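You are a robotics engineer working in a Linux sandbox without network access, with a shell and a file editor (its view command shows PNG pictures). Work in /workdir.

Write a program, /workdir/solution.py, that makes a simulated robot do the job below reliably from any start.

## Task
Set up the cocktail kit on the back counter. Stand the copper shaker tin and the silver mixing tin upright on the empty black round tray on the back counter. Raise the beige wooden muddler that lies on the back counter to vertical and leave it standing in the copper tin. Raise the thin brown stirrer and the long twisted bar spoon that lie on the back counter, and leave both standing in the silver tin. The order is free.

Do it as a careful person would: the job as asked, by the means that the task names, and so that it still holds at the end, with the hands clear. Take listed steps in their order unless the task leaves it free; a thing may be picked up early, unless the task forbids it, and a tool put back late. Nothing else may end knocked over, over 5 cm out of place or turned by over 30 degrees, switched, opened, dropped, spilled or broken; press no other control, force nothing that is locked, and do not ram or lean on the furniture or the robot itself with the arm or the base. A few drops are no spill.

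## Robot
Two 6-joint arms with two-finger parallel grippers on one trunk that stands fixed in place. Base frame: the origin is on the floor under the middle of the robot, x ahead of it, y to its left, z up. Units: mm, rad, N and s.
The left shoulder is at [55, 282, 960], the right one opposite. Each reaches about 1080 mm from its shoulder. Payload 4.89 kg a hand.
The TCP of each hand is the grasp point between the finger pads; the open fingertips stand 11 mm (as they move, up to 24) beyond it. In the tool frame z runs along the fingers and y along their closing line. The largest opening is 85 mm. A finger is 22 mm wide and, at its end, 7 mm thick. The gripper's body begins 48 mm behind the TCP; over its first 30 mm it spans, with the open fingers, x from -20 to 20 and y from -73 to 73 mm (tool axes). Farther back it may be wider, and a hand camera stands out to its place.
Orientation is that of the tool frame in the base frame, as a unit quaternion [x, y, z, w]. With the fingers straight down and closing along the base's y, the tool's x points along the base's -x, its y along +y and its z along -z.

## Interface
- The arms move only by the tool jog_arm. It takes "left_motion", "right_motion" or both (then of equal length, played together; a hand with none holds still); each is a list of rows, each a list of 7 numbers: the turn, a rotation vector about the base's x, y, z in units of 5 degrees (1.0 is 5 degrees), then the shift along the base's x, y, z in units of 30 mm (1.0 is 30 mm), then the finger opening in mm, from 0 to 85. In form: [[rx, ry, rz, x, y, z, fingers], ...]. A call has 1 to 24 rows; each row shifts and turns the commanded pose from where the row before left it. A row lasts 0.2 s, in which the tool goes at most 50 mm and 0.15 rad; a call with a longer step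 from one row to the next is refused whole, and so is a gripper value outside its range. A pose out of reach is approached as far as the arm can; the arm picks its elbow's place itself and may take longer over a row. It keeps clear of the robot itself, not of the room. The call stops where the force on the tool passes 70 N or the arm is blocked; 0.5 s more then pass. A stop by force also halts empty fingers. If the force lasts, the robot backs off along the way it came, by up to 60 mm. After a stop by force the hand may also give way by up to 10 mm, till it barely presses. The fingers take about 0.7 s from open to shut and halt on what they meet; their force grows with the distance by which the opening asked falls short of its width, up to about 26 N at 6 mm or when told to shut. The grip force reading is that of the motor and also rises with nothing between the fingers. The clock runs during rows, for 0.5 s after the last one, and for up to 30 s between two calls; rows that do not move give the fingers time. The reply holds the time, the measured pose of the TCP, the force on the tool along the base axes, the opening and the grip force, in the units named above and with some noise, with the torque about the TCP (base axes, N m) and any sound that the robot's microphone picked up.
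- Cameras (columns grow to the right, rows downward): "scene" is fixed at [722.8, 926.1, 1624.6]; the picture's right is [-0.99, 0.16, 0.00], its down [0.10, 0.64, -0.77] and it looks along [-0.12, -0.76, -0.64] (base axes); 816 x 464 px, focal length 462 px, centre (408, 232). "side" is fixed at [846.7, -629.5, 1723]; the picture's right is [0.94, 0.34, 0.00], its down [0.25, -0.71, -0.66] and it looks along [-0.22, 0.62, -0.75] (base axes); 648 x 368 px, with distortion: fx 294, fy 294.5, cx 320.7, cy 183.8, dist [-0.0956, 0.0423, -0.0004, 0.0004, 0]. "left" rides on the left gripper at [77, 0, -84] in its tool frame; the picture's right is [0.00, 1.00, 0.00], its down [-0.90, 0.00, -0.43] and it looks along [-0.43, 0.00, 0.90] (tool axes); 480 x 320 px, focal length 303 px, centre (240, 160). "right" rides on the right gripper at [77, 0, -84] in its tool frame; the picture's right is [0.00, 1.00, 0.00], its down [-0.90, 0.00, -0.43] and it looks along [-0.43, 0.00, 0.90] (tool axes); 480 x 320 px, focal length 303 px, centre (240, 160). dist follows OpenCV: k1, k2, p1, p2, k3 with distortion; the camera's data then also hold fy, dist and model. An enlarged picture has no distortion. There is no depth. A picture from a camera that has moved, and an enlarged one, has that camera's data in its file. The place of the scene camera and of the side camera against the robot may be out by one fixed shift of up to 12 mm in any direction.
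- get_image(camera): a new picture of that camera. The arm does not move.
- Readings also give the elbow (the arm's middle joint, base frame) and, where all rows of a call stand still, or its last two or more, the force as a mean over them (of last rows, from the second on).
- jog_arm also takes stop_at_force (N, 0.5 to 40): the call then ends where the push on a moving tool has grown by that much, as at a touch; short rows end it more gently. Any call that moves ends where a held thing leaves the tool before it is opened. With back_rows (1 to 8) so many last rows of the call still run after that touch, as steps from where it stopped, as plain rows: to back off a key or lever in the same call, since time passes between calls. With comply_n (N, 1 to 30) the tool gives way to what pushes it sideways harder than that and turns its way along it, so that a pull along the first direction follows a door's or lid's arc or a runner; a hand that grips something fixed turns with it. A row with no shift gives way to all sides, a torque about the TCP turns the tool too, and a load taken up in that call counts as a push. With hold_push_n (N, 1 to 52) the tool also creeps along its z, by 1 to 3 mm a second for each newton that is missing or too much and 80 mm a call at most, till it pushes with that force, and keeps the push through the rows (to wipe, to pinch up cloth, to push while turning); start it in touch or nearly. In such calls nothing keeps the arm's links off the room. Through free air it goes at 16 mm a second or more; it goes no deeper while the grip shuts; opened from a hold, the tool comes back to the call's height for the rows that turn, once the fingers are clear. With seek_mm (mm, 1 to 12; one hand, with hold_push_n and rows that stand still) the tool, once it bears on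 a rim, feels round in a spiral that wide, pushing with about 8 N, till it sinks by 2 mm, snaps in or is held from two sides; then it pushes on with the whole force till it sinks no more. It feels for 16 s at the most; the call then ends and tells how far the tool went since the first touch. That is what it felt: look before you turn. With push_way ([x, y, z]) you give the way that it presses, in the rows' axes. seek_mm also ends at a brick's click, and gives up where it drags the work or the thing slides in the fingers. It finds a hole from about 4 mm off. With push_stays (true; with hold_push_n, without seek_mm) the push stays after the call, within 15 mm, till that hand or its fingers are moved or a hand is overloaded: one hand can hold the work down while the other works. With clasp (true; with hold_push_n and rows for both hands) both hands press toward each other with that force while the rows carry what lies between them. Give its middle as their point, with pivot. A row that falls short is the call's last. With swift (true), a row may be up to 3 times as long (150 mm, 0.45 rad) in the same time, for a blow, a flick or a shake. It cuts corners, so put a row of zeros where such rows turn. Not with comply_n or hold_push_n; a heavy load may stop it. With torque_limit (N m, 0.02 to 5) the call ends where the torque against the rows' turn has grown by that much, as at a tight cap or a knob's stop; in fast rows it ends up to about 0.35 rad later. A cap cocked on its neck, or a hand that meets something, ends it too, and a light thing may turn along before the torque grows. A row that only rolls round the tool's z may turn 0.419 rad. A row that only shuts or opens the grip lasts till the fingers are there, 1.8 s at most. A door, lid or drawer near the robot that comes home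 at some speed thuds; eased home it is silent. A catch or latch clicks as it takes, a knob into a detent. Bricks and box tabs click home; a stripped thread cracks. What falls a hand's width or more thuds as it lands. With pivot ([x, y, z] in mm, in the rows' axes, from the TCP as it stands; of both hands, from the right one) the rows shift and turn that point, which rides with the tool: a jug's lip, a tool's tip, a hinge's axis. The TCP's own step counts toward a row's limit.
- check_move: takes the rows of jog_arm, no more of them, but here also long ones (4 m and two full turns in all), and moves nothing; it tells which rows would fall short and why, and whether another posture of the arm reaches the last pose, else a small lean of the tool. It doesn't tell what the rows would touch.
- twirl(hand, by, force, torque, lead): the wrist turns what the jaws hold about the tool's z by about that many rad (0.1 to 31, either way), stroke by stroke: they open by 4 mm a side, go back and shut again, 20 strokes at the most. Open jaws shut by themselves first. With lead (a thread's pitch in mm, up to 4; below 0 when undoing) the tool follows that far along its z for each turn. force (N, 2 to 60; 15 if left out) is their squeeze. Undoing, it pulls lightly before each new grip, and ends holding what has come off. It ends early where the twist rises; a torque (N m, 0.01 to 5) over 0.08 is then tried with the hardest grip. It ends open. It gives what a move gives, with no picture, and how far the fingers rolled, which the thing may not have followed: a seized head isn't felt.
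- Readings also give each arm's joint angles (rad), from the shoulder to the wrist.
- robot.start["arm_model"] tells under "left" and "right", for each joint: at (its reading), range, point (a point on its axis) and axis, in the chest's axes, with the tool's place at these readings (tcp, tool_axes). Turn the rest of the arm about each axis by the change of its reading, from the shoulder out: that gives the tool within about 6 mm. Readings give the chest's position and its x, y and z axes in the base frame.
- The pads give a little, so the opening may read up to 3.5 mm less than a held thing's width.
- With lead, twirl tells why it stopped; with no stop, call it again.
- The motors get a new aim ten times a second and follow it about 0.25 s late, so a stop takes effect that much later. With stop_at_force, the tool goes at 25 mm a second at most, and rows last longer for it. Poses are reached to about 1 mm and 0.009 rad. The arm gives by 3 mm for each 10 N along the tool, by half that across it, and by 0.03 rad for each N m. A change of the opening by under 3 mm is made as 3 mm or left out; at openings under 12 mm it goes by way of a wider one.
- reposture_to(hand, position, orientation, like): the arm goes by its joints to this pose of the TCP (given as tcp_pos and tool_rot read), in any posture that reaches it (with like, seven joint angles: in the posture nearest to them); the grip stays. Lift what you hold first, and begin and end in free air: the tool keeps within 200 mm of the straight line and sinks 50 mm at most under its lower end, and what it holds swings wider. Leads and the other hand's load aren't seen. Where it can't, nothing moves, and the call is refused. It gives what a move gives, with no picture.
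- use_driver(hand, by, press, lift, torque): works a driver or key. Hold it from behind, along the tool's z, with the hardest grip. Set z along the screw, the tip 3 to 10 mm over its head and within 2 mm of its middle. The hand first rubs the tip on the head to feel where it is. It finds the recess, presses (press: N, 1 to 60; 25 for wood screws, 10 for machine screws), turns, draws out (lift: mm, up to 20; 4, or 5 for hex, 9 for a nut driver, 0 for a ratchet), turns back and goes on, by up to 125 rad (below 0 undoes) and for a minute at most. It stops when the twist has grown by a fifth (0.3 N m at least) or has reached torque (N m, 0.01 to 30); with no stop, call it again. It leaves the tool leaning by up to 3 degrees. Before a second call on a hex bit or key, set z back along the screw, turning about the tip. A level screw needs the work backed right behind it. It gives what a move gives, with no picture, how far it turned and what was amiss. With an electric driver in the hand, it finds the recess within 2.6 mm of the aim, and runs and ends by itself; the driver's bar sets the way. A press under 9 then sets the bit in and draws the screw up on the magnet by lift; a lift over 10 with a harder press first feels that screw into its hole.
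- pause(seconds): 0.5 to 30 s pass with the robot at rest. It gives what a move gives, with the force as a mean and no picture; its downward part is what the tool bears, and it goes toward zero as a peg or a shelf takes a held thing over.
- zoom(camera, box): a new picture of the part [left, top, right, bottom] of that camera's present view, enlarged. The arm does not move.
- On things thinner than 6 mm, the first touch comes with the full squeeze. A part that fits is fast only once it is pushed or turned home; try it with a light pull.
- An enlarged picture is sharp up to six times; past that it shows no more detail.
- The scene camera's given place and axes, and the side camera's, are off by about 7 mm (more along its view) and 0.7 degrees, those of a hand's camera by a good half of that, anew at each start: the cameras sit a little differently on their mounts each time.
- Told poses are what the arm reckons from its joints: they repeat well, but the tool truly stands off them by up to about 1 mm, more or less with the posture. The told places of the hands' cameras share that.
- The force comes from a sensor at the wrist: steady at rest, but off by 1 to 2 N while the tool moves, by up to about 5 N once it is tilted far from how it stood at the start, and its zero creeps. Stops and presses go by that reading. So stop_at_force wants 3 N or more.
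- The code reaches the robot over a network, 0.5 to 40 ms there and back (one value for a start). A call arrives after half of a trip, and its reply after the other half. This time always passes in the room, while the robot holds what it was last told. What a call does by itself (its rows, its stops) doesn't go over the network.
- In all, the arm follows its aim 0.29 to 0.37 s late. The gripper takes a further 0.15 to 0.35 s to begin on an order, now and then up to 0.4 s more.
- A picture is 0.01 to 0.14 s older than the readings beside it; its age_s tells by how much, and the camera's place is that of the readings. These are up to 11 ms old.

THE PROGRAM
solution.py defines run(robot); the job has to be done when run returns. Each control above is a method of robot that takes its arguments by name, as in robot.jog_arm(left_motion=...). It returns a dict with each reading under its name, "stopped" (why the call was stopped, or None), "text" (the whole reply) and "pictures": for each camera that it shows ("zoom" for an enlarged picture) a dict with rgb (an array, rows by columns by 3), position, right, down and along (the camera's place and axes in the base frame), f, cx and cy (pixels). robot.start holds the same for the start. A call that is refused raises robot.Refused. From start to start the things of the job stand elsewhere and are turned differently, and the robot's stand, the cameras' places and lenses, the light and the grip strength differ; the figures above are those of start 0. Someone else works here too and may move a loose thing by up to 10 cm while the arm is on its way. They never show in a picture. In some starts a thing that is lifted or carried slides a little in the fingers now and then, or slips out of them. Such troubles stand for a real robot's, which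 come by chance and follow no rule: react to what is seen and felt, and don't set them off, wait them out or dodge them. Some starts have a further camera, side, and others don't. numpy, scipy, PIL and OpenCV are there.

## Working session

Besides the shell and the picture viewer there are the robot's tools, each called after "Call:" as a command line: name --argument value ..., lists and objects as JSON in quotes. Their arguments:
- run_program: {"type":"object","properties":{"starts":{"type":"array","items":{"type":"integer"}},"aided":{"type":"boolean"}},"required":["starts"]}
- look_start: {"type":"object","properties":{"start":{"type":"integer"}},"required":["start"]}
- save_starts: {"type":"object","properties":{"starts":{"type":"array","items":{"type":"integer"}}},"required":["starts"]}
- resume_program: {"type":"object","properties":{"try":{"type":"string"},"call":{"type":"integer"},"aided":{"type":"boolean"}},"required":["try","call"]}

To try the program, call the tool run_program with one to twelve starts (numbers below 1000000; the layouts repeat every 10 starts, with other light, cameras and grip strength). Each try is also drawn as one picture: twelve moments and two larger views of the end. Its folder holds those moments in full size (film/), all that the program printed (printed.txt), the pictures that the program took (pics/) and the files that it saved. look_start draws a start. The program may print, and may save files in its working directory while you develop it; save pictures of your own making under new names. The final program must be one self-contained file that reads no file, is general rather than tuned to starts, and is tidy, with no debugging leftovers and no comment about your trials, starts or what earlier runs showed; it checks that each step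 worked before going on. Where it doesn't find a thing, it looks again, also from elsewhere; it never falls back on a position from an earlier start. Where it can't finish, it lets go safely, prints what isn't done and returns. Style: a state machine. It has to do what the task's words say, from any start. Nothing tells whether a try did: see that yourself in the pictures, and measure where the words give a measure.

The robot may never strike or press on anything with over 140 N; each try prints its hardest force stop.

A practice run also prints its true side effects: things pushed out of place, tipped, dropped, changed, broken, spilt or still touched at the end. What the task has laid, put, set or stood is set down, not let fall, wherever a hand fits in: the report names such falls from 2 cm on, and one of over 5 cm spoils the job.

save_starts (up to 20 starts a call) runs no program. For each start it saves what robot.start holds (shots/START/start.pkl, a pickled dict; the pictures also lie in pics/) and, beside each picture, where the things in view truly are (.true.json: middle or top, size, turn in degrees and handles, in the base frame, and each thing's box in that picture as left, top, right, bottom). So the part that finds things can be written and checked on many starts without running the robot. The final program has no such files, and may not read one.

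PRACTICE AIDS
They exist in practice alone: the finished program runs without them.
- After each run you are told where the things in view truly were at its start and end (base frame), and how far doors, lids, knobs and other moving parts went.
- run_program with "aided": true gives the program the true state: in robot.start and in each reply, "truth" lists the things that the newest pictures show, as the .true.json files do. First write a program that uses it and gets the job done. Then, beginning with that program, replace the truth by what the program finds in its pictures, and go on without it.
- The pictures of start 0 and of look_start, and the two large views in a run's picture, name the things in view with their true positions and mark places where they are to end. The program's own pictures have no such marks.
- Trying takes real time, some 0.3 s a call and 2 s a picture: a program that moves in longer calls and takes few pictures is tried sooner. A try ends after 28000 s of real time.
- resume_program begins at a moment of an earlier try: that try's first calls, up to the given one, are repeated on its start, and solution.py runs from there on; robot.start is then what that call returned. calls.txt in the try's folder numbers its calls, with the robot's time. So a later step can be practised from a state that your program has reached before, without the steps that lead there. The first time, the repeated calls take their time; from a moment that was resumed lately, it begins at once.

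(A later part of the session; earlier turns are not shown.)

Call:
run_program --starts '[1,2,3,4,5,6,7,8,9,10]' --aided true

```text
start 1: the program crashed; ended at 128 s after 86 calls; force stops 0; side effects: none; picture: runs/006_start1/film.png
truly, at the start (base frame, mm): copper shaker tin middle [567.0, 70.0, 985.0], turned -124.0 degrees; medium round tray middle [636.0, -351.0, 913.0], turned 3.0 degrees; mixing tin middle [704.0, 16.0, 975.0], turned 77.0 degrees; muddler middle [581.0, 267.0, 914.0], turned -94.0 degrees; drink stirrer middle [721.0, 320.0, 902.0], turned 84.0 degrees; bar spoon middle [660.0, 250.0, 904.0], turned -90.0 degrees
truly, at the end (base frame, mm): 
 663.4 -289.  1070.5] F [2.3, 3.1, -0.1] gap 0.0 35.5  nt 0 
   pic right in nt 0 
  95.6 l 3 [ 663.4 -288.9 1070.5] F [1.8, 2.0, -1.0] gap 36.0 0.1  nt 0 
  97.9 l 8 [ 604.  -254.7 1093.9] F [1.7, 2.3, -1.6] gap 36.0 0.1  nt 0 
  102.0 l 17 [ 479.8  300.3 1239.3] F [1.1, 0.9, 0.1] gap 85.3 0.0  nt 0 
   pic right done nt 0 
   pic left done nt 0 
== muddler
watch [  80. 1340.  280.   33.]
  104.0 r 6 [ 565.9 -568.4 1307.1] F [-0.7, -1.2, 0.4] gap 84.7 0.0  nt 0 
[ 5.   0.  32.8]
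  107.6 l 14 [ 587.   353.2 1011.8] F [-0.4, 1.4, -0.1] gap 85.3 0.1  nt 0 
   pic left hover nt 0 
   pic scene hover nt 0 
[ 5.   0.  32.8]
  109.5 l 2 [586.7 353.1 961.7] F [0.1, 1.3, 0.6] gap 50.3 0.1  nt 0 
   pic left near nt 0 
  111.2 l 5 [586.8 353.4 927.4] F [0.8, 1.7, 1.2] gap 50.3 0.0  nt 0 
  113.5 l 13 [587.2 353.4 922.7] F [0.5, 1.6, 1.2] gap 50.3 0.0 stopped in row 9 (left hand): the force on the tool changed by as much as was asked; the commanded pose now li nt 0 
  114.4 l 1 [587.2 353.2 924.8] F [0.1, 1.7, 0.9] gap 50.3 0.0  nt 0 
  116.3 l 3 [586.9 353.3 925.8] F [0.4, 2.2, 2.5] gap 22.4 43.7  nt 0 
  118.2 l 6 [586.8 353.4 965.2] F [0.1, 0.8, -1.1] gap 22.4 43.1  nt 0 
   pic left lifted nt 0 
   pic right empty nt 0 
[-0.52 56.49  0.09]
  121.1 l 15 [ 587.9  235.5 1027.8] F [0.8, 1.5, -0.1] gap 0.0 35.8 stopped in row 6 (left hand): the held thing left the tool; the commanded pose is now the measured one nt 0 
FAILED the left arm was stopped: stopped in row 6 (left hand): the held thing left the tool; the commanded pose is now the measured one
  123.0 l 3 [ 587.8  235.1 1028.1] F [0.9, 1.7, 0.1] gap 50.0 0.0  nt 0 
  124.1 l 2 [ 587.8  235.1 1057.7] F [0.6, 1.4, -0.4] gap 50.0 0.2  nt 0 
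  127.0 l 11 [ 480.   200.4 1239.9] F [0.1, 1.6, -0.5] gap 50.0 0.0  nt 0 
   pic left failed nt 0 
   pic scene failed nt 0 
== muddler
watch [  80. 1340.  280.   33.]
  128.0 r 1 [ 566.  -568.4 1307. ] F [-1.0, 0.1, 0.1] gap 84.7 0.1  nt 0 
Traceback (most recent call last):
  File "solution.py", line 416, in run
    try: go(robot,data)
         ~~^^^^^^^^^^^^
  File "solution.py", line 534, in go
    g,b,th=grasp(); L.opening=85
           ~~~~~^^
  File "solution.py", line 522, in grasp
    b=room.bodies[n]; best=None
      ~~~~~~~~~~~^^^
KeyError: 'muddler'

start 2: the program crashed; ended at 84 s after 60 calls; force stops 0; side effects: none; picture: runs/006_start2/film.png
truly, at the start (base frame, mm): copper shaker tin middle [631.0, 52.0, 985.0], turned 164.0 degrees; medium round tray middle [693.0, -197.0, 913.0], turned 94.0 degrees; mixing tin middle [811.0, 114.0, 975.0], turned 167.0 degrees; muddler middle [597.0, 396.0, 914.0], turned 94.0 degrees; drink stirrer middle [799.0, 312.0, 902.0], turned 81.0 degrees; bar spoon middle [710.0, 300.0, 904.0], turned -90.0 degrees
truly, at the end (base frame, mm): 
 carried nt 0 
  49.9 r 4 [ 718.1 -105.2 1054. ] F [0.4, -0.2, -1.4] gap 7.6 35.6  nt 0 
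  52.5 r 14 [ 718.3 -105.6 1045.7] F [0.6, 0.2, 0.4] gap 7.6 35.1 stopped in row 11 (right hand): the force on the tool changed by as much as was asked; the commanded pose now  nt 0 
  54.3 r 3 [ 718.3 -105.6 1045.7] F [0.7, -0.2, 0.3] gap 30.0 0.1  nt 0 
  56.3 r 7 [ 717.9 -105.5 1115.9] F [0.4, -0.3, -0.3] gap 30.0 0.0  nt 0 
  59.6 r 11 [ 529.6 -259.8 1240.3] F [0.3, 0.4, 0.0] gap 84.8 0.1  nt 0 
   pic right placed nt 0 
== stirrer
watch [  80. 1340.  280.   59.]
  63.0 r 14 [ 707.2 -313.5 1307. ] F [0.4, 0.2, 0.7] gap 84.8 0.0  nt 0 
[ 5.   0.  37.1]
  66.9 l 16 [ 787.4  238.7 1014.7] F [-0.4, 0.9, 0.4] gap 85.2 0.1  nt 0 
   pic left hover nt 0 
   pic scene hover nt 0 
[ 5.   0.  37.1]
  68.5 l 2 [787.6 240.1 964.4] F [0.4, 1.2, 1.4] gap 26.4 0.2  nt 0 
   pic left near nt 0 
  70.2 l 5 [787.4 238.9 931.1] F [0.3, 1.0, 1.4] gap 26.4 0.0  nt 0 
  72.3 l 13 [787.5 238.8 926.2] F [-0.1, 0.6, 1.8] gap 26.4 0.1 stopped in row 8 (left hand): the force on the tool changed by as much as was asked; the commanded pose now li nt 0 
  73.2 l 1 [787.5 238.8 927. ] F [0.5, 0.1, 1.0] gap 26.4 0.1  nt 0 
  75.0 l 3 [787.4 238.6 929.8] F [-0.8, 0.0, 6.4] gap 0.0 25.6  nt 0 
  76.0 l 6 [787.2 238.6 946.9] F [0.0, 0.8, 0.0] gap 0.0 25.8 stopped in row 4 (left hand): the held thing left the tool; the commanded pose is now the measured one nt 0 
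FAILED the left arm was stopped: stopped in row 4 (left hand): the held thing left the tool; the commanded pose is now the measured one
  78.0 l 3 [787.2 238.7 947. ] F [0.0, 0.7, -0.2] gap 49.6 0.1  nt 0 
  79.0 l 2 [787.2 238.7 977. ] F [0.0, 0.7, 0.1] gap 49.6 0.0  nt 0 
  82.9 l 16 [ 529.5  199.9 1240.2] F [1.0, 0.7, 0.3] gap 49.6 0.1  nt 0 
   pic left failed nt 0 
   pic scene failed nt 0 
== stirrer
watch [  80. 1340.  280.   59.]
  83.7 r 1 [ 706.4 -313.3 1306.8] F [0.6, 0.7, 1.0] gap 84.8 0.1  nt 0 
Traceback (most recent call last):
  File "solution.py", line 416, in run
    try: go(robot,data)
         ~~^^^^^^^^^^^^
  File "solution.py", line 534, in go
    g,b,th=grasp(); L.opening=85
           ~~~~~^^
  File "solution.py", line 522, in grasp
    b=room.bodies[n]; best=None
      ~~~~~~~~~~~^^^
KeyError: 'stirrer'

start 3: the program ran to its end; ended at 179 s after 116 calls; force stops 0; side effects: none; picture: runs/006_start3/film.png
truly, at the start (base frame, mm): copper shaker tin middle [598.0, 28.0, 985.0], turned -42.0 degrees; medium round tray middle [665.0, -270.0, 913.0], turned -90.0 degrees; mixing tin middle [762.0, 122.0, 975.0], turned 7.0 degrees; muddler middle [537.0, 236.0, 914.0], turned 106.0 degrees; drink stirrer middle [745.0, 360.0, 902.0], turned 116.0 degrees; bar spoon middle [643.0, 398.0, 904.0], turned -90.0 degrees
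truly, at the end (base frame, mm): 
commanded pose now li nt 0 
  112.4 l 1 [560.7 152.9 924.2] F [-0.6, -1.6, -0.2] gap 49.9 0.0  nt 0 
  114.2 l 3 [560.9 153.1 925.5] F [-0.9, -0.8, 1.0] gap 22.3 20.0  nt 0 
  116.1 l 6 [561.2 153.2 965. ] F [-1.4, -0.3, -1.3] gap 22.3 20.2  nt 0 
   pic left lifted nt 0 
   pic right empty nt 0 
[-0.35 72.1   0.09]
  122.2 l 23 [ 611.7 -320.1 1281.8] F [1.2, -2.3, 1.1] gap 22.3 19.6  nt 0 
   pic right above nt 0 
  125.6 l 14 [ 611.3 -319.6 1107.9] F [1.9, -1.4, 1.7] gap 22.3 19.5  nt 0 
  128.1 l 9 [ 611.7 -319.6 1098.7] F [2.4, -2.1, 1.5] gap 22.3 20.0  nt 0 
   pic right in nt 0 
  129.7 l 3 [ 611.7 -319.5 1098.8] F [2.7, -1.6, 2.0] gap 60.0 0.0  nt 0 
  132.0 l 8 [ 546.5 -295.7 1114.7] F [2.5, -1.9, 2.0] gap 60.0 0.2  nt 0 
  136.2 l 18 [ 479.   299.2 1238.6] F [0.6, -0.6, -0.5] gap 85.2 0.1  nt 0 
   pic right done nt 0 
   pic left done nt 0 
== bar spoon
watch [  80. 1340.  280.   51.]
  138.1 r 6 [ 678.2 -385.5 1306.5] F [0.2, -1.1, -0.2] gap 85.2 0.0  nt 0 
[  5.    0.  119.8]
  142.7 l 15 [ 642.7  449.8 1015. ] F [-0.1, -1.0, 0.7] gap 85.2 0.1  nt 0 
   pic left hover nt 0 
   pic scene hover nt 0 
[  5.    0.  119.8]
  145.3 l 2 [643.7 450.6 965. ] F [-0.2, -1.5, 0.8] gap 25.9 0.0  nt 0 
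   pic left near nt 0 
  147.0 l 5 [642.1 449.8 930.8] F [-0.4, -1.9, 1.0] gap 25.7 0.0  nt 0 
  149.4 l 13 [642.5 450.1 925.2] F [-0.7, -1.0, 1.5] gap 25.9 0.1 stopped in row 10 (left hand): the force on the tool changed by as much as was asked; the commanded pose now l nt 0 
  150.3 l 1 [642.3 449.9 926.1] F [0.0, -1.1, 0.7] gap 25.9 0.0  nt 0 
  152.3 l 3 [642.3 449.9 926.1] F [-0.1, -1.2, 0.9] gap 4.1 16.7  nt 0 
  154.1 l 6 [642.4 450.  966. ] F [0.5, -0.7, 0.9] gap 4.1 16.6  nt 0 
   pic left lifted nt 0 
   pic right empty nt 0 
[-0.35 53.79  0.09]
  158.9 l 14 [ 677.5  105.3 1138. ] F [2.3, -1.1, 0.6] gap 4.1 16.4  nt 0 
  162.3 l 13 [ 687.7 -209.  1270.9] F [2.5, -2.2, 2.5] gap 4.1 16.3  nt 0 
   pic right above nt 0 
  165.5 l 13 [ 688.7 -208.1 1115.3] F [1.4, -2.3, 2.8] gap 4.1 16.6  nt 0 
  168.0 l 9 [ 688.2 -207.9 1106. ] F [2.5, -1.9, 3.6] gap 4.1 16.7  nt 0 
   pic right in nt 0 
  169.8 l 3 [ 688.8 -208.  1106.1] F [1.9, -2.3, 2.9] gap 36.0 0.0  nt 0 
  172.1 l 8 [ 623.5 -184.3 1121.3] F [2.5, -1.8, 2.4] gap 36.0 0.1  nt 0 
  175.7 l 15 [ 479.8  300.1 1240.2] F [0.0, -1.0, 0.5] gap 85.2 0.2  nt 0 
   pic right done nt 0 
   pic left done nt 0 
  179.2 r 14 [ 480.1 -260.  1240.4] F [-0.4, -1.1, -0.2] gap 85.2 0.1  nt 0 
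   pic right final nt 0

start 4: the program ran to its end; ended at 187 s after 118 calls; force stops 0; side effects: none; picture: runs/006_start4/film.png
truly, at the start (base frame, mm): copper shaker tin middle [626.0, 28.0, 985.0], turned -64.0 degrees; medium round tray middle [680.0, -273.0, 913.0], turned -3.0 degrees; mixing tin middle [772.0, 9.0, 975.0], turned -135.0 degrees; muddler middle [585.0, 434.0, 914.0], turned 108.0 degrees; drink stirrer middle [784.0, 352.0, 902.0], turned 64.0 degrees; bar spoon middle [690.0, 209.0, 904.0], turned 9.0 degrees
truly, at the end (base frame, mm): 
400.0] [911.0, -614.0, 1400.0]
[-0.35 72.05  0.09]
  123.2 l 15 [ 622.6  -13.9 1152. ] F [0.2, -0.3, -2.1] gap 22.4 31.8  nt 0 
  126.7 l 14 [ 625.4 -320.2 1283.2] F [0.7, -1.2, -2.0] gap 22.4 31.3  nt 0 
   pic right above nt 0 
  130.3 l 14 [ 625.8 -321.4 1108.3] F [1.1, -1.1, -1.8] gap 22.4 31.5  nt 0 
  132.8 l 9 [ 625.7 -321.4 1097.9] F [0.5, -1.2, -2.2] gap 22.4 31.9  nt 0 
   pic right in nt 0 
  134.7 l 3 [ 625.8 -321.4 1097.9] F [0.6, -1.2, -1.5] gap 60.0 0.0  nt 0 
  137.1 l 8 [ 559.6 -297.9 1113.2] F [1.0, -1.0, -1.4] gap 60.0 0.0  nt 0 
  141.4 l 18 [ 529.6  300.8 1240.3] F [0.9, -0.4, -0.5] gap 84.8 0.1  nt 0 
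   pic right done nt 0 
   pic left done nt 0 
== bar spoon
watch [  80. 1340.  280.   58.]
  143.4 r 6 [ 694.8 -390.2 1306.2] F [-0.9, -1.3, 0.3] gap 85.2 0.1  nt 0 
[  5.    0.  149.2]
  146.7 l 13 [ 586.3  248.8 1122.3] F [0.0, 0.0, -0.6] gap 84.8 0.0  nt 0 
  149.8 l 12 [ 637.6  202.1 1014.5] F [0.1, 0.6, -0.6] gap 84.8 0.1  nt 0 
   pic left hover nt 0 
   pic scene hover nt 0 
[  5.    0.  149.2]
  151.8 l 2 [639.6 200.9 965.5] F [0.5, 0.2, 0.0] gap 26.4 0.0  nt 0 
   pic left near nt 0 
  153.5 l 5 [638.3 201.1 930.2] F [0.1, 0.0, 0.1] gap 26.4 0.0  nt 0 
  155.7 l 13 [638.3 201.1 924.7] F [0.1, 0.0, 0.1] gap 26.4 0.0 stopped in row 8 (left hand): the force on the tool changed by as much as was asked; the commanded pose now li nt 0 
  156.6 l 1 [638.3 201.  925.8] F [0.3, -0.2, -0.4] gap 26.4 0.1  nt 0 
  158.5 l 3 [638.3 201.  925.8] F [0.3, 0.0, -0.3] gap 4.0 27.5  nt 0 
  160.4 l 6 [638.3 201.  965.6] F [0.1, 0.3, -0.9] gap 4.0 27.9  nt 0 
   pic left lifted nt 0 
   pic right empty nt 0 
[-0.35 50.3   0.09]
  165.5 l 15 [ 665.2  -69.2 1225.6] F [0.8, -0.8, -1.9] gap 4.0 28.2  nt 0 
  169.0 l 14 [ 704.2 -214.8 1271.1] F [0.8, -1.5, -2.3] gap 4.0 28.2  nt 0 
   pic right above nt 0 
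  172.3 l 13 [ 704.4 -214.5 1115.8] F [1.0, -1.7, -2.1] gap 4.0 28.3  nt 0 
  174.9 l 9 [ 704.  -214.6 1109.1] F [0.7, -1.7, -1.0] gap 4.0 28.9 stopped in row 9 (left hand): the force on the tool changed by as much as was asked; the commanded pose now li nt 0 
   pic right in nt 0 
  176.8 l 3 [ 704.  -214.6 1109.1] F [0.5, -1.8, -1.6] gap 36.0 0.0  nt 0 
  179.2 l 8 [ 639.4 -190.3 1125. ] F [1.2, -2.0, -1.7] gap 36.0 0.0  nt 0 
  182.9 l 15 [ 529.1  299.4 1239.4] F [0.6, -0.9, -0.1] gap 85.2 0.1  nt 0 
   pic right done nt 0 
   pic left done nt 0 
  186.5 r 14 [ 530.1 -260.5 1239.6] F [-0.4, -0.5, -0.7] gap 85.2 0.0  nt 0 
   pic right final nt 0

start 5: the program ran to its end; ended at 181 s after 117 calls; force stops 0; side effects: none; picture: runs/006_start5/film.png
truly, at the start (base frame, mm): copper shaker tin middle [589.0, 55.0, 985.0], turned -156.0 degrees; medium round tray middle [715.0, -220.0, 913.0], turned -90.0 degrees; mixing tin middle [731.0, 114.0, 975.0], turned -37.0 degrees; muddler middle [623.0, 236.0, 913.0], turned -6.0 degrees; drink stirrer middle [778.0, 302.0, 902.0], turned 84.0 degrees; bar spoon middle [685.0, 434.0, 904.0], turned -178.0 degrees
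truly, at the end (base frame, mm): 
] F [-0.6, -0.1, -0.2] gap 50.5 0.1  nt 0 
  116.1 l 3 [536.7 244.8 923.5] F [-0.6, 0.4, 3.0] gap 22.5 42.8  nt 0 
  118.0 l 6 [537.  245.  963.1] F [-0.1, -0.7, -0.8] gap 22.5 43.2  nt 0 
   pic left lifted nt 0 
   pic right empty nt 0 
[-0.35 68.85  0.09]
  123.0 l 16 [ 558.1    9.  1151.5] F [0.9, 0.0, 1.1] gap 22.5 43.0  nt 0 
  126.9 l 16 [ 668.7 -250.  1282.3] F [0.8, 0.4, 2.3] gap 22.5 43.1  nt 0 
   pic right above nt 0 
  130.4 l 14 [ 668.6 -250.3 1106.9] F [1.1, 0.6, 2.8] gap 22.5 43.0  nt 0 
  132.8 l 9 [ 668.6 -250.4 1096.9] F [1.2, 0.6, 2.8] gap 22.5 42.9  nt 0 
   pic right in nt 0 
  134.8 l 3 [ 668.6 -250.3 1096.8] F [1.1, 0.8, 3.2] gap 60.0 0.0  nt 0 
  137.0 l 8 [ 602.8 -226.2 1112.7] F [1.4, 0.7, 2.8] gap 60.0 0.2  nt 0 
  140.9 l 16 [ 529.8  300.8 1240.3] F [-0.1, -0.4, 0.4] gap 85.2 0.0  nt 0 
   pic right done nt 0 
   pic left done nt 0 
== bar spoon
watch [  80. 1340.  280.   51.]
  142.9 r 6 [ 729.  -336.2 1305.8] F [-0.6, 0.6, 0.4] gap 85.2 0.0  nt 0 
[ 5.   0.  57.7]
  145.8 l 11 [ 737.3  435.8 1014.3] F [-1.1, -0.5, 0.2] gap 85.2 0.1  nt 0 
   pic left hover nt 0 
   pic scene hover nt 0 
[ 5.   0.  57.7]
  147.6 l 2 [736.4 435.8 964.9] F [-1.0, -0.6, -0.1] gap 25.5 0.1  nt 0 
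   pic left near nt 0 
  149.3 l 5 [737.8 435.8 930.6] F [-1.0, 0.0, 0.3] gap 25.5 0.0  nt 0 
  152.0 l 13 [737.7 435.7 924.3] F [-0.8, -0.4, 0.4] gap 25.5 0.1 stopped in row 11 (left hand): the force on the tool changed by as much as was asked; the commanded pose now l nt 0 
  152.9 l 1 [737.9 435.6 925.2] F [-0.7, -0.3, -0.2] gap 25.5 0.1  nt 0 
  154.8 l 3 [737.9 435.6 925.3] F [-1.0, -0.1, 0.4] gap 4.0 38.9  nt 0 
  156.6 l 6 [737.8 435.6 965.5] F [-0.9, -0.1, -1.2] gap 4.0 38.9  nt 0 
   pic left lifted nt 0 
   pic right empty nt 0 
[-0.35 52.35  0.08]
  160.9 l 13 [ 738.7  128.7 1125.3] F [0.6, 0.2, 0.8] gap 4.0 39.1  nt 0 
  164.2 l 13 [ 737.7 -159.6 1271.5] F [0.7, 1.1, 2.8] gap 4.0 38.5  nt 0 
   pic right above nt 0 
  167.5 l 13 [ 738.9 -159.5 1115.7] F [1.1, 0.4, 3.0] gap 4.0 39.5  nt 0 
  170.0 l 9 [ 739.  -159.5 1106.1] F [1.1, 1.0, 3.1] gap 4.0 39.4  nt 0 
   pic right in nt 0 
  171.9 l 3 [ 739.  -159.5 1106. ] F [1.4, 0.8, 3.6] gap 36.0 0.0  nt 0 
  174.2 l 8 [ 673.6 -135.8 1122.6] F [1.6, 0.5, 2.9] gap 36.0 0.0  nt 0 
  177.7 l 14 [ 528.9  299.7 1240.2] F [0.0, -0.3, 0.1] gap 85.2 0.2  nt 0 
   pic right done nt 0 
   pic left done nt 0 
  181.2 r 14 [ 529.3 -260.2 1240.2] F [0.7, -0.2, 0.3] gap 85.2 0.1  nt 0 
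   pic right final nt 0

start 6: the program crashed; ended at 90 s after 60 calls; force stops 0; side effects: none; picture: runs/006_start6/film.png
truly, at the start (base frame, mm): copper shaker tin middle [616.0, -8.0, 985.0], turned 100.0 degrees; medium round tray middle [715.0, -270.0, 913.0], turned -90.0 degrees; mixing tin middle [762.0, -24.0, 975.0], turned -15.0 degrees; muddler middle [603.0, 158.0, 914.0], turned -120.0 degrees; drink stirrer middle [766.0, 161.0, 902.0], turned 154.0 degrees; bar spoon middle [694.0, 460.0, 904.0], turned 80.0 degrees
truly, at the end (base frame, mm): 
 52.5 r 4 [ 740.7 -178.1 1054. ] F [-0.7, -0.8, -0.1] gap 7.2 29.6  nt 0 
  55.5 r 14 [ 741.3 -178.  1044.5] F [0.0, 0.0, 0.5] gap 7.2 29.6 stopped in row 13 (right hand): the force on the tool changed by as much as was asked; the commanded pose now  nt 0 
  57.2 r 3 [ 741.3 -178.  1044.5] F [-0.3, 0.2, 2.4] gap 30.4 0.1  nt 0 
  59.3 r 7 [ 740.9 -177.9 1114.7] F [-0.9, -0.1, 0.7] gap 30.4 0.0  nt 0 
  61.8 r 9 [ 530.  -259.3 1240.1] F [-0.5, 0.3, 0.5] gap 84.8 0.0  nt 0 
   pic right placed nt 0 
== stirrer
watch [  80. 1340.  280.   51.]
  65.4 r 14 [ 729.2 -386.6 1306.2] F [1.0, -0.7, 2.2] gap 84.8 0.0  nt 0 
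[ 5.   1.  39.9]
  70.7 l 23 [ 700.3  192.7 1014.2] F [-0.4, -0.2, 0.0] gap 85.2 0.0  nt 0 
   pic left hover nt 0 
   pic scene hover nt 0 
[ 5.   1.  39.9]
  72.6 l 2 [699.8 193.8 965.3] F [0.2, -0.2, 0.3] gap 25.9 0.0  nt 0 
   pic left near nt 0 
  74.3 l 5 [699.5 193.4 930.2] F [-0.1, -0.4, 0.5] gap 25.9 0.1  nt 0 
  76.5 l 13 [699.5 193.4 924.7] F [-0.1, -0.2, 0.9] gap 25.9 0.0 stopped in row 8 (left hand): the force on the tool changed by as much as was asked; the commanded pose now li nt 0 
  77.4 l 1 [699.3 193.4 925.4] F [0.0, 0.0, 0.4] gap 25.9 0.2  nt 0 
  79.3 l 3 [699.4 192.9 928.6] F [-1.1, -0.7, 5.8] gap 0.0 19.7  nt 0 
  80.5 l 6 [699.2 193.1 947. ] F [0.0, 0.0, -0.6] gap 0.0 22.8 stopped in row 4 (left hand): the held thing left the tool; the commanded pose is now the measured one nt 0 
FAILED the left arm was stopped: stopped in row 4 (left hand): the held thing left the tool; the commanded pose is now the measured one
  82.6 l 3 [699.5 193.1 947.3] F [-0.2, -0.3, -0.4] gap 49.9 0.0  nt 0 
  83.7 l 2 [699.5 193.2 976.8] F [-0.4, 0.1, -0.3] gap 49.9 0.1  nt 0 
  89.0 l 23 [ 529.5  199.4 1240.2] F [0.4, -0.6, -0.2] gap 49.9 0.1  nt 0 
   pic left failed nt 0 
   pic scene failed nt 0 
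== stirrer
watch [  80. 1340.  280.   51.]
  90.0 r 1 [ 729.1 -386.5 1306.3] F [0.6, -0.3, 2.1] gap 84.8 0.2  nt 0 
Traceback (most recent call last):
  File "solution.py", line 416, in run
    try: go(robot,data)
         ~~^^^^^^^^^^^^
  File "solution.py", line 534, in go
    g,b,th=grasp(); L.opening=85
           ~~~~~^^
  File "solution.py", line 522, in grasp
    b=room.bodies[n]; best=None
      ~~~~~~~~~~~^^^
KeyError: 'stirrer'

start 7: the program crashed; ended at 84 s after 60 calls; force stops 0; side effects: none; picture: runs/006_start7/film.png
truly, at the start (base frame, mm): copper shaker tin middle [598.0, -17.0, 985.0], turned -165.0 degrees; medium round tray middle [665.0, -270.0, 913.0], turned -90.0 degrees; mixing tin middle [753.0, 18.0, 975.0], turned -143.0 degrees; muddler middle [560.0, 244.0, 914.0], turned 73.0 degrees; drink stirrer middle [754.0, 214.0, 902.0], turned -92.0 degrees; bar spoon middle [660.0, 300.0, 904.0], turned -90.0 degrees
truly, at the end (base frame, mm): 
 703.  -174.8 1054.7] F [0.9, -0.9, -2.4] gap 5.9 23.2  nt 0 
  54.2 r 14 [ 703.2 -175.  1046.2] F [0.9, -0.8, -2.6] gap 5.9 23.1 stopped in row 11 (right hand): the force on the tool changed by as much as was asked; the commanded pose now  nt 0 
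  56.0 r 3 [ 703.2 -175.  1046.3] F [0.9, -0.7, -0.5] gap 30.0 0.1  nt 0 
  58.0 r 7 [ 702.9 -175.  1115.8] F [0.8, -0.6, -1.3] gap 30.0 0.0  nt 0 
  60.4 r 9 [ 480.1 -259.4 1239.8] F [0.6, -0.5, -0.5] gap 84.8 0.2  nt 0 
   pic right placed nt 0 
== stirrer
watch [  80. 1340.  280.   51.]
  63.9 r 14 [ 678.9 -386.1 1306.3] F [1.6, -0.2, 0.6] gap 85.1 0.0  nt 0 
[ 5.   0.  18.5]
  67.6 l 15 [ 756.5  287.  1014.8] F [-0.6, -0.3, -0.7] gap 85.1 0.0  nt 0 
   pic left hover nt 0 
   pic scene hover nt 0 
[ 5.   0.  18.5]
  69.3 l 2 [756.5 287.9 963.9] F [-1.1, -0.3, -0.2] gap 26.0 0.0  nt 0 
   pic left near nt 0 
  71.0 l 5 [756.5 288.2 930.9] F [-0.4, -0.3, -0.3] gap 26.0 0.0  nt 0 
  73.4 l 13 [756.9 288.  924.6] F [-1.3, -0.5, 0.0] gap 26.0 0.1 stopped in row 10 (left hand): the force on the tool changed by as much as was asked; the commanded pose now l nt 0 
  74.2 l 1 [756.8 288.1 925.5] F [-0.8, 0.3, -0.6] gap 26.0 0.1  nt 0 
  76.0 l 3 [756.6 287.8 928. ] F [-1.7, 0.1, 4.8] gap 0.0 14.4  nt 0 
  77.0 l 6 [756.4 287.8 944.4] F [-0.8, -0.4, -1.1] gap 0.0 19.3 stopped in row 3 (left hand): the held thing left the tool; the commanded pose is now the measured one nt 0 
FAILED the left arm was stopped: stopped in row 3 (left hand): the held thing left the tool; the commanded pose is now the measured one
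  78.8 l 3 [756.5 287.9 944.1] F [-0.9, -0.2, -0.9] gap 50.1 0.1  nt 0 
  79.9 l 2 [756.  287.8 974. ] F [-0.4, -0.1, -0.4] gap 50.1 0.0  nt 0 
  83.3 l 14 [ 480.9  200.1 1240.2] F [-0.5, 0.4, -0.2] gap 50.1 0.0  nt 0 
   pic left failed nt 0 
   pic scene failed nt 0 
== stirrer
watch [  80. 1340.  280.   51.]
  84.2 r 1 [ 679.2 -386.5 1306.4] F [2.0, -0.1, 0.3] gap 85.1 0.0  nt 0 
Traceback (most recent call last):
  File "solution.py", line 416, in run
    try: go(robot,data)
         ~~^^^^^^^^^^^^
  File "solution.py", line 534, in go
    g,b,th=grasp(); L.opening=85
           ~~~~~^^
  File "solution.py", line 522, in grasp
    b=room.bodies[n]; best=None
      ~~~~~~~~~~~^^^
KeyError: 'stirrer'

start 8: the program crashed; ended at 90 s after 62 calls; force stops 0; side effects: none; picture: runs/006_start8/film.png
truly, at the start (base frame, mm): copper shaker tin middle [638.0, 62.0, 985.0], turned -21.0 degrees; medium round tray middle [715.0, -270.0, 913.0], turned -90.0 degrees; mixing tin middle [808.0, -4.0, 975.0], turned -109.0 degrees; muddler middle [629.0, 212.0, 914.0], turned 143.0 degrees; drink stirrer middle [750.0, 329.0, 902.0], turned 4.0 degrees; bar spoon middle [677.0, 507.0, 904.0], turned -136.0 degrees
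truly, at the end (base frame, mm): 
opped in row 13 (right hand): the force on the tool changed by as much as was asked; the commanded pose now  nt 0 
  56.2 r 3 [ 741.8 -177.3 1044. ] F [-1.0, 0.0, 0.5] gap 29.5 0.1  nt 0 
  58.2 r 7 [ 741.9 -177.2 1113.7] F [-0.5, 0.5, -0.4] gap 29.5 0.0  nt 0 
  60.6 r 9 [ 529.1 -260.2 1240.3] F [0.0, 0.1, -0.4] gap 85.2 0.0  nt 0 
   pic right placed nt 0 
== stirrer
watch [  80. 1340.  280.   51.]
  64.1 r 14 [ 729.6 -385.9 1305.8] F [-2.0, 0.7, 0.1] gap 85.2 0.0  nt 0 
[ 5.   0.  75.6]
  67.3 l 13 [ 588.   399.  1122.1] F [-0.3, 0.2, 0.1] gap 85.2 0.1  nt 0 
  70.3 l 12 [ 677.2  324.1 1014. ] F [-0.2, 0.5, 0.1] gap 85.2 0.1  nt 0 
   pic left hover nt 0 
   pic scene hover nt 0 
[ 5.   0.  75.6]
  72.0 l 2 [676.2 323.6 965. ] F [0.0, 0.1, 0.2] gap 25.7 0.0  nt 0 
   pic left near nt 0 
  73.7 l 5 [676.7 323.6 931. ] F [0.1, -0.1, 0.3] gap 25.7 0.0  nt 0 
  76.2 l 13 [676.9 323.7 924. ] F [-0.4, 0.3, 0.5] gap 25.7 0.1 stopped in row 10 (left hand): the force on the tool changed by as much as was asked; the commanded pose now l nt 0 
  77.0 l 1 [677.  323.5 924.9] F [-0.1, 0.2, 0.1] gap 25.7 0.0  nt 0 
  78.8 l 3 [676.7 323.6 927.8] F [-0.8, 0.2, 6.2] gap 0.0 21.1  nt 0 
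  79.8 l 6 [676.1 324.3 942.9] F [-0.3, 0.0, 0.1] gap 0.0 24.6 stopped in row 3 (left hand): the held thing left the tool; the commanded pose is now the measured one nt 0 
FAILED the left arm was stopped: stopped in row 3 (left hand): the held thing left the tool; the commanded pose is now the measured one
  81.8 l 3 [676.1 324.4 943. ] F [-0.3, -0.1, -0.2] gap 50.4 0.1  nt 0 
  82.8 l 2 [676.  324.2 973.3] F [-0.1, 0.3, 0.0] gap 50.4 0.1  nt 0 
  86.1 l 13 [ 599.7  259.5 1112.3] F [-0.1, 0.4, -0.3] gap 50.4 0.1  nt 0 
  89.1 l 12 [ 530.6  200.2 1240.1] F [0.2, 0.6, 0.1] gap 50.4 0.1  nt 0 
   pic left failed nt 0 
   pic scene failed nt 0 
== stirrer
watch [  80. 1340.  280.   51.]
  90.0 r 1 [ 729.3 -385.8 1305.9] F [-2.0, 0.3, 0.8] gap 85.2 0.0  nt 0 
Traceback (most recent call last):
  File "solution.py", line 416, in run
    try: go(robot,data)
         ~~^^^^^^^^^^^^
  File "solution.py", line 534, in go
    g,b,th=grasp(); L.opening=85
           ~~~~~^^
  File "solution.py", line 522, in grasp
    b=room.bodies[n]; best=None
      ~~~~~~~~~~~^^^
KeyError: 'stirrer'

start 9: the program crashed; ended at 100 s after 77 calls; force stops 0; side effects: shaker tin tipped; bar tray was pushed out of place; picture: runs/006_start9/film.png
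truly, at the start (base frame, mm): copper shaker tin middle [615.0, -31.0, 985.0], turned 98.0 degrees; medium round tray middle [665.0, -270.0, 913.0], turned -90.0 degrees; mixing tin middle [747.0, 10.0, 975.0], turned -73.0 degrees; muddler middle [545.0, 355.0, 914.0], turned 69.0 degrees; drink stirrer middle [600.0, 150.0, 902.0], turned -162.0 degrees; bar spoon middle [659.0, 432.0, 904.0], turned -93.0 degrees
truly, at the end (base frame, mm): 
t 0 
  70.1 r 4 [ 731.2 -241.6 1054.7] F [-1.0, 0.2, -1.3] gap 6.0 43.2  nt 0 
  71.7 r 14 [ 731.3 -241.6 1052.3] F [-0.7, 0.7, -1.0] gap 6.0 43.4 stopped in row 5 (right hand): the force on the tool changed by as much as was asked; the commanded pose now l nt 0 
  73.5 r 3 [ 731.4 -241.6 1052.3] F [-0.8, 0.4, 0.5] gap 29.9 0.0  nt 0 
  75.5 r 7 [ 730.8 -241.4 1122.2] F [-0.4, 0.6, 0.2] gap 29.9 0.1  nt 0 
  77.9 r 9 [ 480.2 -261.  1239.6] F [-0.3, 0.1, 0.1] gap 85.3 0.1  nt 0 
   pic right placed nt 0 
== stirrer
watch [  80. 1340.  280.   34.]
  81.4 r 14 [ 695.8 -452.9 1306.8] F [-0.1, -0.5, 0.1] gap 85.3 0.1  nt 0 
[ 5.   0.  74.1]
  85.0 l 14 [ 670.3  172.8 1014.6] F [0.0, -0.3, 0.1] gap 85.3 0.1  nt 0 
   pic left hover nt 0 
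   pic scene hover nt 0 
[ 5.   0.  74.1]
  86.6 l 2 [669.6 173.1 965. ] F [0.6, 0.1, -0.1] gap 26.0 0.1  nt 0 
   pic left near nt 0 
  88.2 l 5 [670.1 172.8 930.6] F [0.7, 0.2, 0.8] gap 26.0 0.1  nt 0 
  90.6 l 13 [669.8 172.9 924.6] F [0.3, 0.0, 1.0] gap 26.0 0.0 stopped in row 9 (left hand): the force on the tool changed by as much as was asked; the commanded pose now li nt 0 
  91.4 l 1 [669.8 173.  925.6] F [0.2, 0.4, 0.4] gap 26.0 0.1  nt 0 
  93.0 l 3 [669.7 172.5 928.1] F [-1.0, 0.0, 5.7] gap 0.0 34.2  nt 0 
  94.0 l 6 [669.7 172.6 943.4] F [0.4, -0.1, -0.2] gap 0.0 34.6 stopped in row 3 (left hand): the held thing left the tool; the commanded pose is now the measured one nt 0 
FAILED the left arm was stopped: stopped in row 3 (left hand): the held thing left the tool; the commanded pose is now the measured one
  95.8 l 3 [669.7 172.6 943.7] F [0.4, 0.2, -0.3] gap 50.4 0.1  nt 0 
  96.8 l 2 [669.6 172.5 973.2] F [0.3, 0.2, -0.5] gap 50.4 0.0  nt 0 
  99.6 l 11 [ 479.4  200.6 1240.1] F [0.4, -0.5, -1.4] gap 50.4 0.0  nt 0 
   pic left failed nt 0 
   pic scene failed nt 0 
== stirrer
watch [  80. 1340.  280.   34.]
  100.5 r 1 [ 695.8 -452.8 1306.7] F [0.3, -1.0, 0.0] gap 85.3 0.1  nt 0 
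Traceback (most recent call last):
  File "solution.py", line 416, in run
    try: go(robot,data)
         ~~^^^^^^^^^^^^
  File "solution.py", line 534, in go
    g,b,th=grasp(); L.opening=85
           ~~~~~^^
  File "solution.py", line 522, in grasp
    b=room.bodies[n]; best=None
      ~~~~~~~~~~~^^^
KeyError: 'stirrer'

start 10: the program ran to its end; ended at 176 s after 116 calls; force stops 0; side effects: none; picture: runs/006_start10/film.png
truly, at the start (base frame, mm): copper shaker tin middle [686.0, 96.0, 985.0], turned -62.0 degrees; medium round tray middle [724.0, -199.0, 913.0], turned 91.0 degrees; mixing tin middle [831.0, 54.0, 975.0], turned -70.0 degrees; muddler middle [704.0, 299.0, 914.0], turned 74.0 degrees; drink stirrer middle [853.0, 281.0, 902.0], turned 70.0 degrees; bar spoon middle [624.0, 421.0, 904.0], turned -96.0 degrees
truly, at the end (base frame, mm): 
-0.2, 0.3, 0.0] gap 50.4 0.2  nt 0 
  113.1 l 3 [680.3 215.8 924.6] F [-0.5, 0.1, 1.9] gap 22.5 25.5  nt 0 
  115.0 l 6 [680.4 215.6 964.2] F [0.0, 0.3, -0.7] gap 22.5 26.1  nt 0 
   pic left lifted nt 0 
   pic right empty nt 0 
[-0.35 73.44  0.08]
  119.3 l 13 [ 651.9  -34.2 1208.4] F [-1.2, 3.3, 1.6] gap 22.5 25.6  nt 0 
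  122.4 l 12 [ 670.2 -246.7 1282.5] F [-0.1, 3.4, 5.6] gap 22.5 25.8  nt 0 
   pic right above nt 0 
  125.8 l 14 [ 669.9 -247.9 1108.4] F [-0.4, 3.8, 5.5] gap 22.5 26.0  nt 0 
  128.3 l 9 [ 670.2 -248.  1099.2] F [-0.3, 3.5, 5.8] gap 22.5 25.7  nt 0 
   pic right in nt 0 
  130.1 l 3 [ 670.2 -248.  1099.2] F [-0.4, 3.6, 6.4] gap 60.1 0.0  nt 0 
  132.4 l 8 [ 604.8 -223.6 1114.6] F [0.0, 3.8, 6.4] gap 60.1 0.2  nt 0 
  136.2 l 16 [ 579.4  299.5 1240.9] F [-0.8, 0.8, 0.2] gap 85.3 0.0  nt 0 
   pic right done nt 0 
   pic left done nt 0 
== bar spoon
watch [  80. 1340.  280.   59.]
  138.1 r 6 [ 737.9 -314.9 1306.9] F [1.8, 0.9, -0.6] gap 85.3 0.0  nt 0 
[  5.    0.  228.2]
  141.6 l 14 [ 630.1  472.7 1015. ] F [-0.1, -0.1, 0.1] gap 85.3 0.1  nt 0 
   pic left hover nt 0 
   pic scene hover nt 0 
[  5.    0.  228.2]
  143.3 l 2 [629.  472.6 964. ] F [0.2, -0.1, 0.0] gap 26.5 0.0  nt 0 
   pic left near nt 0 
  145.0 l 5 [628.9 472.7 930.7] F [0.4, 0.0, 0.2] gap 26.5 0.0  nt 0 
  147.7 l 13 [629.2 472.8 924.2] F [0.3, -0.1, 0.5] gap 26.5 0.0 stopped in row 11 (left hand): the force on the tool changed by as much as was asked; the commanded pose now l nt 0 
  148.5 l 1 [629.3 472.7 925.2] F [0.2, -0.1, 0.2] gap 26.5 0.0  nt 0 
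  150.4 l 3 [629.3 472.7 925.2] F [0.2, -0.3, 0.1] gap 4.0 22.1  nt 0 
  152.2 l 6 [629.2 472.6 965.1] F [-0.2, -0.3, -0.4] gap 4.0 22.1  nt 0 
   pic left lifted nt 0 
   pic right empty nt 0 
[-0.35 52.92  0.09]
  156.4 l 13 [ 675.8  168.  1139.2] F [-2.1, 3.4, 2.4] gap 4.0 22.1  nt 0 
  159.7 l 13 [ 747.7 -138.1 1270.7] F [-0.2, 3.8, 5.7] gap 4.0 22.1  nt 0 
   pic right above nt 0 
  162.9 l 13 [ 748.  -137.3 1115.3] F [0.1, 3.5, 6.0] gap 4.0 22.1  nt 0 
  165.4 l 9 [ 747.9 -137.4 1105.6] F [-0.1, 3.4, 5.8] gap 4.0 22.0  nt 0 
   pic right in nt 0 
  167.0 l 3 [ 747.9 -137.4 1105.6] F [-0.4, 3.6, 6.2] gap 35.9 0.0  nt 0 
  169.3 l 8 [ 682.4 -113.4 1122.1] F [-0.2, 3.6, 5.9] gap 35.9 0.1  nt 0 
  172.7 l 14 [ 579.5  300.5 1240.6] F [-0.7, 1.1, 0.4] gap 84.8 0.0  nt 0 
   pic right done nt 0 
   pic left done nt 0 
  176.2 r 14 [ 579.6 -259.8 1239.7] F [0.7, -0.3, -0.5] gap 85.3 0.1  nt 0 
   pic right final nt 0
```

```bash
cd /workdir; ls runs/006_start1; for s in 1 2 3 4 5 6 7 8 9 10; do echo "--- $s: nonempty truth: $(grep -c 'nt [1-9]' runs/006_start$s/printed.txt)"; grep -h MOVED runs/006_start$s/printed.txt | grep -v glass | head -5; awk '/== stirrer/{f=1} /== muddler/{f=0} f' runs/006_start$s/printed.txt | grep -E ' l ' | sed -n '4,10p' | grep -E 'gap [04]\.' | cut -c1-95 | head -4; done; grep -h 'nt [1-9]' runs/006_start4/printed.txt | cut -c1-100| head; sed -n 1,48p runs/006_start9/printed.txt | grep -v pic | cut -c1-150
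```

```text
calls.txt
data.pkl
film
film.png
pics
printed.txt
solution.py
--- 1: nonempty truth: 6
  79.5 l 3 [713.  246.4 929.5] F [-0.1, 0.2, 1.4] gap 0.0 35.2 stopped in row 3 (left hand): th
  81.5 l 6 [713.5 246.  969.4] F [-0.5, 1.0, 0.0] gap 0.0 35.4  nt 0 
  87.8 l 24 [ 661.4 -289.4 1235. ] F [2.0, 3.0, -0.4] gap 0.0 36.0  nt 0 
  91.1 l 13 [ 663.3 -289.1 1080.6] F [1.9, 3.0, 0.1] gap 0.0 35.7  nt 0 
--- 2: nonempty truth: 6
  75.0 l 3 [787.4 238.6 929.8] F [-0.8, 0.0, 6.4] gap 0.0 25.6  nt 0 
  76.0 l 6 [787.2 238.6 946.9] F [0.0, 0.8, 0.0] gap 0.0 25.8 stopped in row 4 (left hand): the
--- 3: nonempty truth: 6
  77.3 l 3 [712.7 426.4 929. ] F [-1.2, -1.0, 4.6] gap 0.0 11.7  nt 0 
  79.2 l 6 [712.8 426.6 966.7] F [-0.1, -1.2, -0.1] gap 0.0 16.0  nt 0 
  83.5 l 14 [ 708.    75.4 1130.9] F [1.5, -1.0, 0.0] gap 0.0 15.8  nt 0 
  86.8 l 13 [ 691.2 -211.2 1235.2] F [2.1, -1.7, 2.3] gap 0.0 16.5  nt 0 
--- 4: nonempty truth: 18
MOVED silver tin [772.0, 9.0, 975.0] [725.0, -222.0, 980.0]
MOVED stirrer [784.0, 352.0, 902.0] [766.0, 447.0, 902.0]
MOVED beer tulip [910.0, 319.0, 992.0] [910.0, 396.0, 992.0]
MOVED beer tulip [910.0, 396.0, 992.0] [911.0, 475.0, 992.0]
MOVED beer tulip [911.0, 475.0, 992.0] [910.0, 319.0, 992.0]
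  79.0 l 3 [752.  286.2 925.6] F [0.4, 0.4, -0.2] gap 0.0 24.4  nt 0 
  80.9 l 6 [752.2 286.2 965.9] F [-0.7, 0.2, -0.6] gap 0.0 24.7  nt 0 
  85.2 l 13 [ 707.9   15.1 1189.9] F [0.5, -0.5, -0.8] gap 0.0 24.9  nt 0 
  88.4 l 12 [ 709.5 -215.1 1234.1] F [0.1, -0.7, -1.6] gap 0.0 24.4  nt 0 
--- 5: nonempty truth: 4
  77.8 l 3 [770.4 228.8 925.5] F [-0.7, -0.5, 0.3] gap 4.0 38.5  nt 0 
  79.7 l 6 [770.3 228.8 965.6] F [-0.5, -0.4, -1.0] gap 4.0 38.8  nt 0 
  85.5 l 22 [ 744.8 -161.7 1234.2] F [1.3, 1.2, 2.9] gap 4.0 38.9  nt 0 
  88.8 l 13 [ 743.7 -161.5 1079.4] F [1.0, 0.2, 3.5] gap 4.0 38.9  nt 0 
--- 6: nonempty truth: 6
  79.3 l 3 [699.4 192.9 928.6] F [-1.1, -0.7, 5.8] gap 0.0 19.7  nt 0 
  80.5 l 6 [699.2 193.1 947. ] F [0.0, 0.0, -0.6] gap 0.0 22.8 stopped in row 4 (left hand): th
--- 7: nonempty truth: 6
  76.0 l 3 [756.6 287.8 928. ] F [-1.7, 0.1, 4.8] gap 0.0 14.4  nt 0 
  77.0 l 6 [756.4 287.8 944.4] F [-0.8, -0.4, -1.1] gap 0.0 19.3 stopped in row 3 (left hand): 
--- 8: nonempty truth: 6
  78.8 l 3 [676.7 323.6 927.8] F [-0.8, 0.2, 6.2] gap 0.0 21.1  nt 0 
  79.8 l 6 [676.1 324.3 942.9] F [-0.3, 0.0, 0.1] gap 0.0 24.6 stopped in row 3 (left hand): th
--- 9: nonempty truth: 9
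MOVED medium round tray [665.0, -270.0, 913.0] [682.0, -337.0, 913.0]
  93.0 l 3 [669.7 172.5 928.1] F [-1.0, 0.0, 5.7] gap 0.0 34.2  nt 0 
  94.0 l 6 [669.7 172.6 943.4] F [0.4, -0.1, -0.2] gap 0.0 34.6 stopped in row 3 (left hand): t
--- 10: nonempty truth: 4
  77.8 l 3 [827.8 211.6 924.9] F [-0.6, 0.0, -0.1] gap 4.0 22.2  nt 0 
  79.7 l 6 [827.7 211.4 965.2] F [-0.7, -0.3, -0.4] gap 4.0 22.0  nt 0 
  85.7 l 23 [ 753.3 -141.4 1234.4] F [-0.8, 3.3, 6.0] gap 4.0 22.3  nt 0 
  88.9 l 13 [ 753.4 -141.6 1079.6] F [-0.5, 3.9, 5.7] gap 4.0 22.6  nt 0 
  2.8 l 10 [ 529.5  430.1 1239.7] F [0.0, 0.0, -0.4] gap 85.2 0.0  nt 9 
   pic left survey nt 9 
  13.0 r 8 [ 530.1  -19.6 1240. ] F [-0.1, 0.1, -0.1] gap 85.2 0.0  nt 10 
   pic right survey nt 10 
  37.7 r 7 [ 530.2 -149.9 1240.3] F [0.6, -0.7, 0.3] gap 85.2 0.1  nt 10 ([-50.0, -175.0, 267.0], [6
   pic right placed nt 10 ([636.0, -325.0, 990.0], -67.0, 0)
  107.6 l 12 [ 611.9  351.8 1011.7] F [-0.1, 0.0, 0.1] gap 85.2 0.0  nt 16 ([77.0, -0.0, 105.0], [58
   pic left hover nt 16 ([585.0, 434.0, 914.0], 108.0, 0)
   pic scene hover nt 16 ([585.0, 434.0, 914.0], 108.0, 0)
  109.5 l 2 [611.7 352.  961.9] F [-0.2, 0.0, 0.1] gap 50.0 0.1  nt 16 ([82.0, -0.0, 55.0], [585.0, 
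  2.3 l 8 [ 479.7  430.5 1240.3] F [-0.5, -0.3, -0.5] gap 85.3 0.1  nt 9 
MOVED wine glass [865.0, 441.0, 1430.0] [866.0, 355.0, 1430.0]
MOVED wine glass [866.0, 355.0, 1430.0] [865.0, 529.0, 1430.0]
MOVED wine glass [865.0, 529.0, 1430.0] [865.0, 441.0, 1430.0]
MOVED wine glass [865.0, 441.0, 1430.0] [866.0, 355.0, 1430.0]
MOVED wine glass [866.0, 355.0, 1430.0] [865.0, 529.0, 1430.0]
MOVED wine glass [865.0, 529.0, 1430.0] [865.0, 441.0, 1430.0]
MOVED wine glass [865.0, 441.0, 1430.0] [866.0, 355.0, 1430.0]
MOVED wine glass [866.0, 355.0, 1430.0] [865.0, 529.0, 1430.0]
  4.3 r 7 [ 479.9 -260.  1240.3] F [0.0, 0.3, 0.5] gap 85.3 0.0  nt 0 
  6.7 l 9 [ 479.6  159.4 1239.2] F [0.1, 0.2, -0.8] gap 85.3 0.0  nt 0 
  9.6 l 11 [ 439.6  480.4 1240.6] F [-0.1, -0.6, -0.3] gap 85.3 0.0  nt 0 
  11.8 r 8 [ 480.1  -19.5 1239.8] F [-0.3, -0.1, 0.7] gap 85.3 0.1  nt 10 
MOVED wine glass [865.0, 529.0, 1430.0] [866.0, 8.0, 1430.0]
MOVED wine glass [866.0, 8.0, 1430.0] [864.0, -81.0, 1430.0]
MOVED wine glass [864.0, -81.0, 1430.0] [864.0, 95.0, 1430.0]
MOVED wine glass [864.0, 95.0, 1430.0] [865.0, -165.0, 1430.0]
MOVED wine glass [865.0, -165.0, 1430.0] [866.0, 8.0, 1430.0]
MOVED wine glass [866.0, 8.0, 1430.0] [864.0, -81.0, 1430.0]
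MOVED wine glass [864.0, -81.0, 1430.0] [864.0, 95.0, 1430.0]
MOVED wine glass [864.0, 95.0, 1430.0] [865.0, -165.0, 1430.0]
MOVED wine glass [865.0, -165.0, 1430.0] [866.0, 8.0, 1430.0]
MOVED wine glass [866.0, 8.0, 1430.0] [864.0, -81.0, 1430.0]
MOVED wine glass [864.0, -81.0, 1430.0] [864.0, 95.0, 1430.0]
MOVED wine glass [864.0, 95.0, 1430.0] [865.0, -165.0, 1430.0]
== copper tin
[46.5   0.35  1.13  1.  ]
  13.8 r 6 [ 597.6    7.5 1149.9] F [-0.6, -0.4, 0.9] gap 85.3 0.0  nt 0 
[46.5   0.35  1.13  1.  ]
  15.7 r 1 [ 598.1    8.5 1114.3] F [-0.6, -0.3, 1.0] gap 35.6 0.0  nt 0 
  17.5 r 6 [ 598.7    8.  1059.4] F [-0.4, -0.1, 1.1] gap 35.6 0.0  nt 0 
  19.7 r 3 [ 598.8    8.  1059.5] F [0.0, -0.3, 1.1] gap 7.3 44.1  nt 0 
  21.6 r 5 [ 598.5    8.2 1104.1] F [-0.1, 0.0, -1.3] gap 3.9 40.9  nt 0 
  25.0 r 14 [ 604.5 -282.9 1104.8] F [-0.7, 1.4, 0.5] gap 5.2 41.8  nt 0 
  26.1 r 4 [ 604.7 -283.4 1080. ] F [-0.5, 0.2, 0.6] gap 0.0 35.3 stopped in row 4 (right hand): the held thing left the tool; the commanded pose is n
FAILED the right arm was stopped: stopped in row 4 (right hand): the held thing left the tool; the commanded pose is now the measured one
  27.9 r 3 [ 604.7 -283.4 1080. ] F [-0.5, 0.1, 0.7] gap 35.9 0.0  nt 0 
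  29.5 r 5 [ 604.3 -283.5 1150. ] F [-0.6, 0.6, 1.0] gap 35.9 0.0  nt 0 
  31.7 r 8 [ 480.4 -100.1 1240.3] F [0.3, -0.1, 0.4] gap 35.9 0.0  nt 10 ([-84.0, -115.0, 307.0], [626.0, -216.0, 958.0], -141.0, 97)
```

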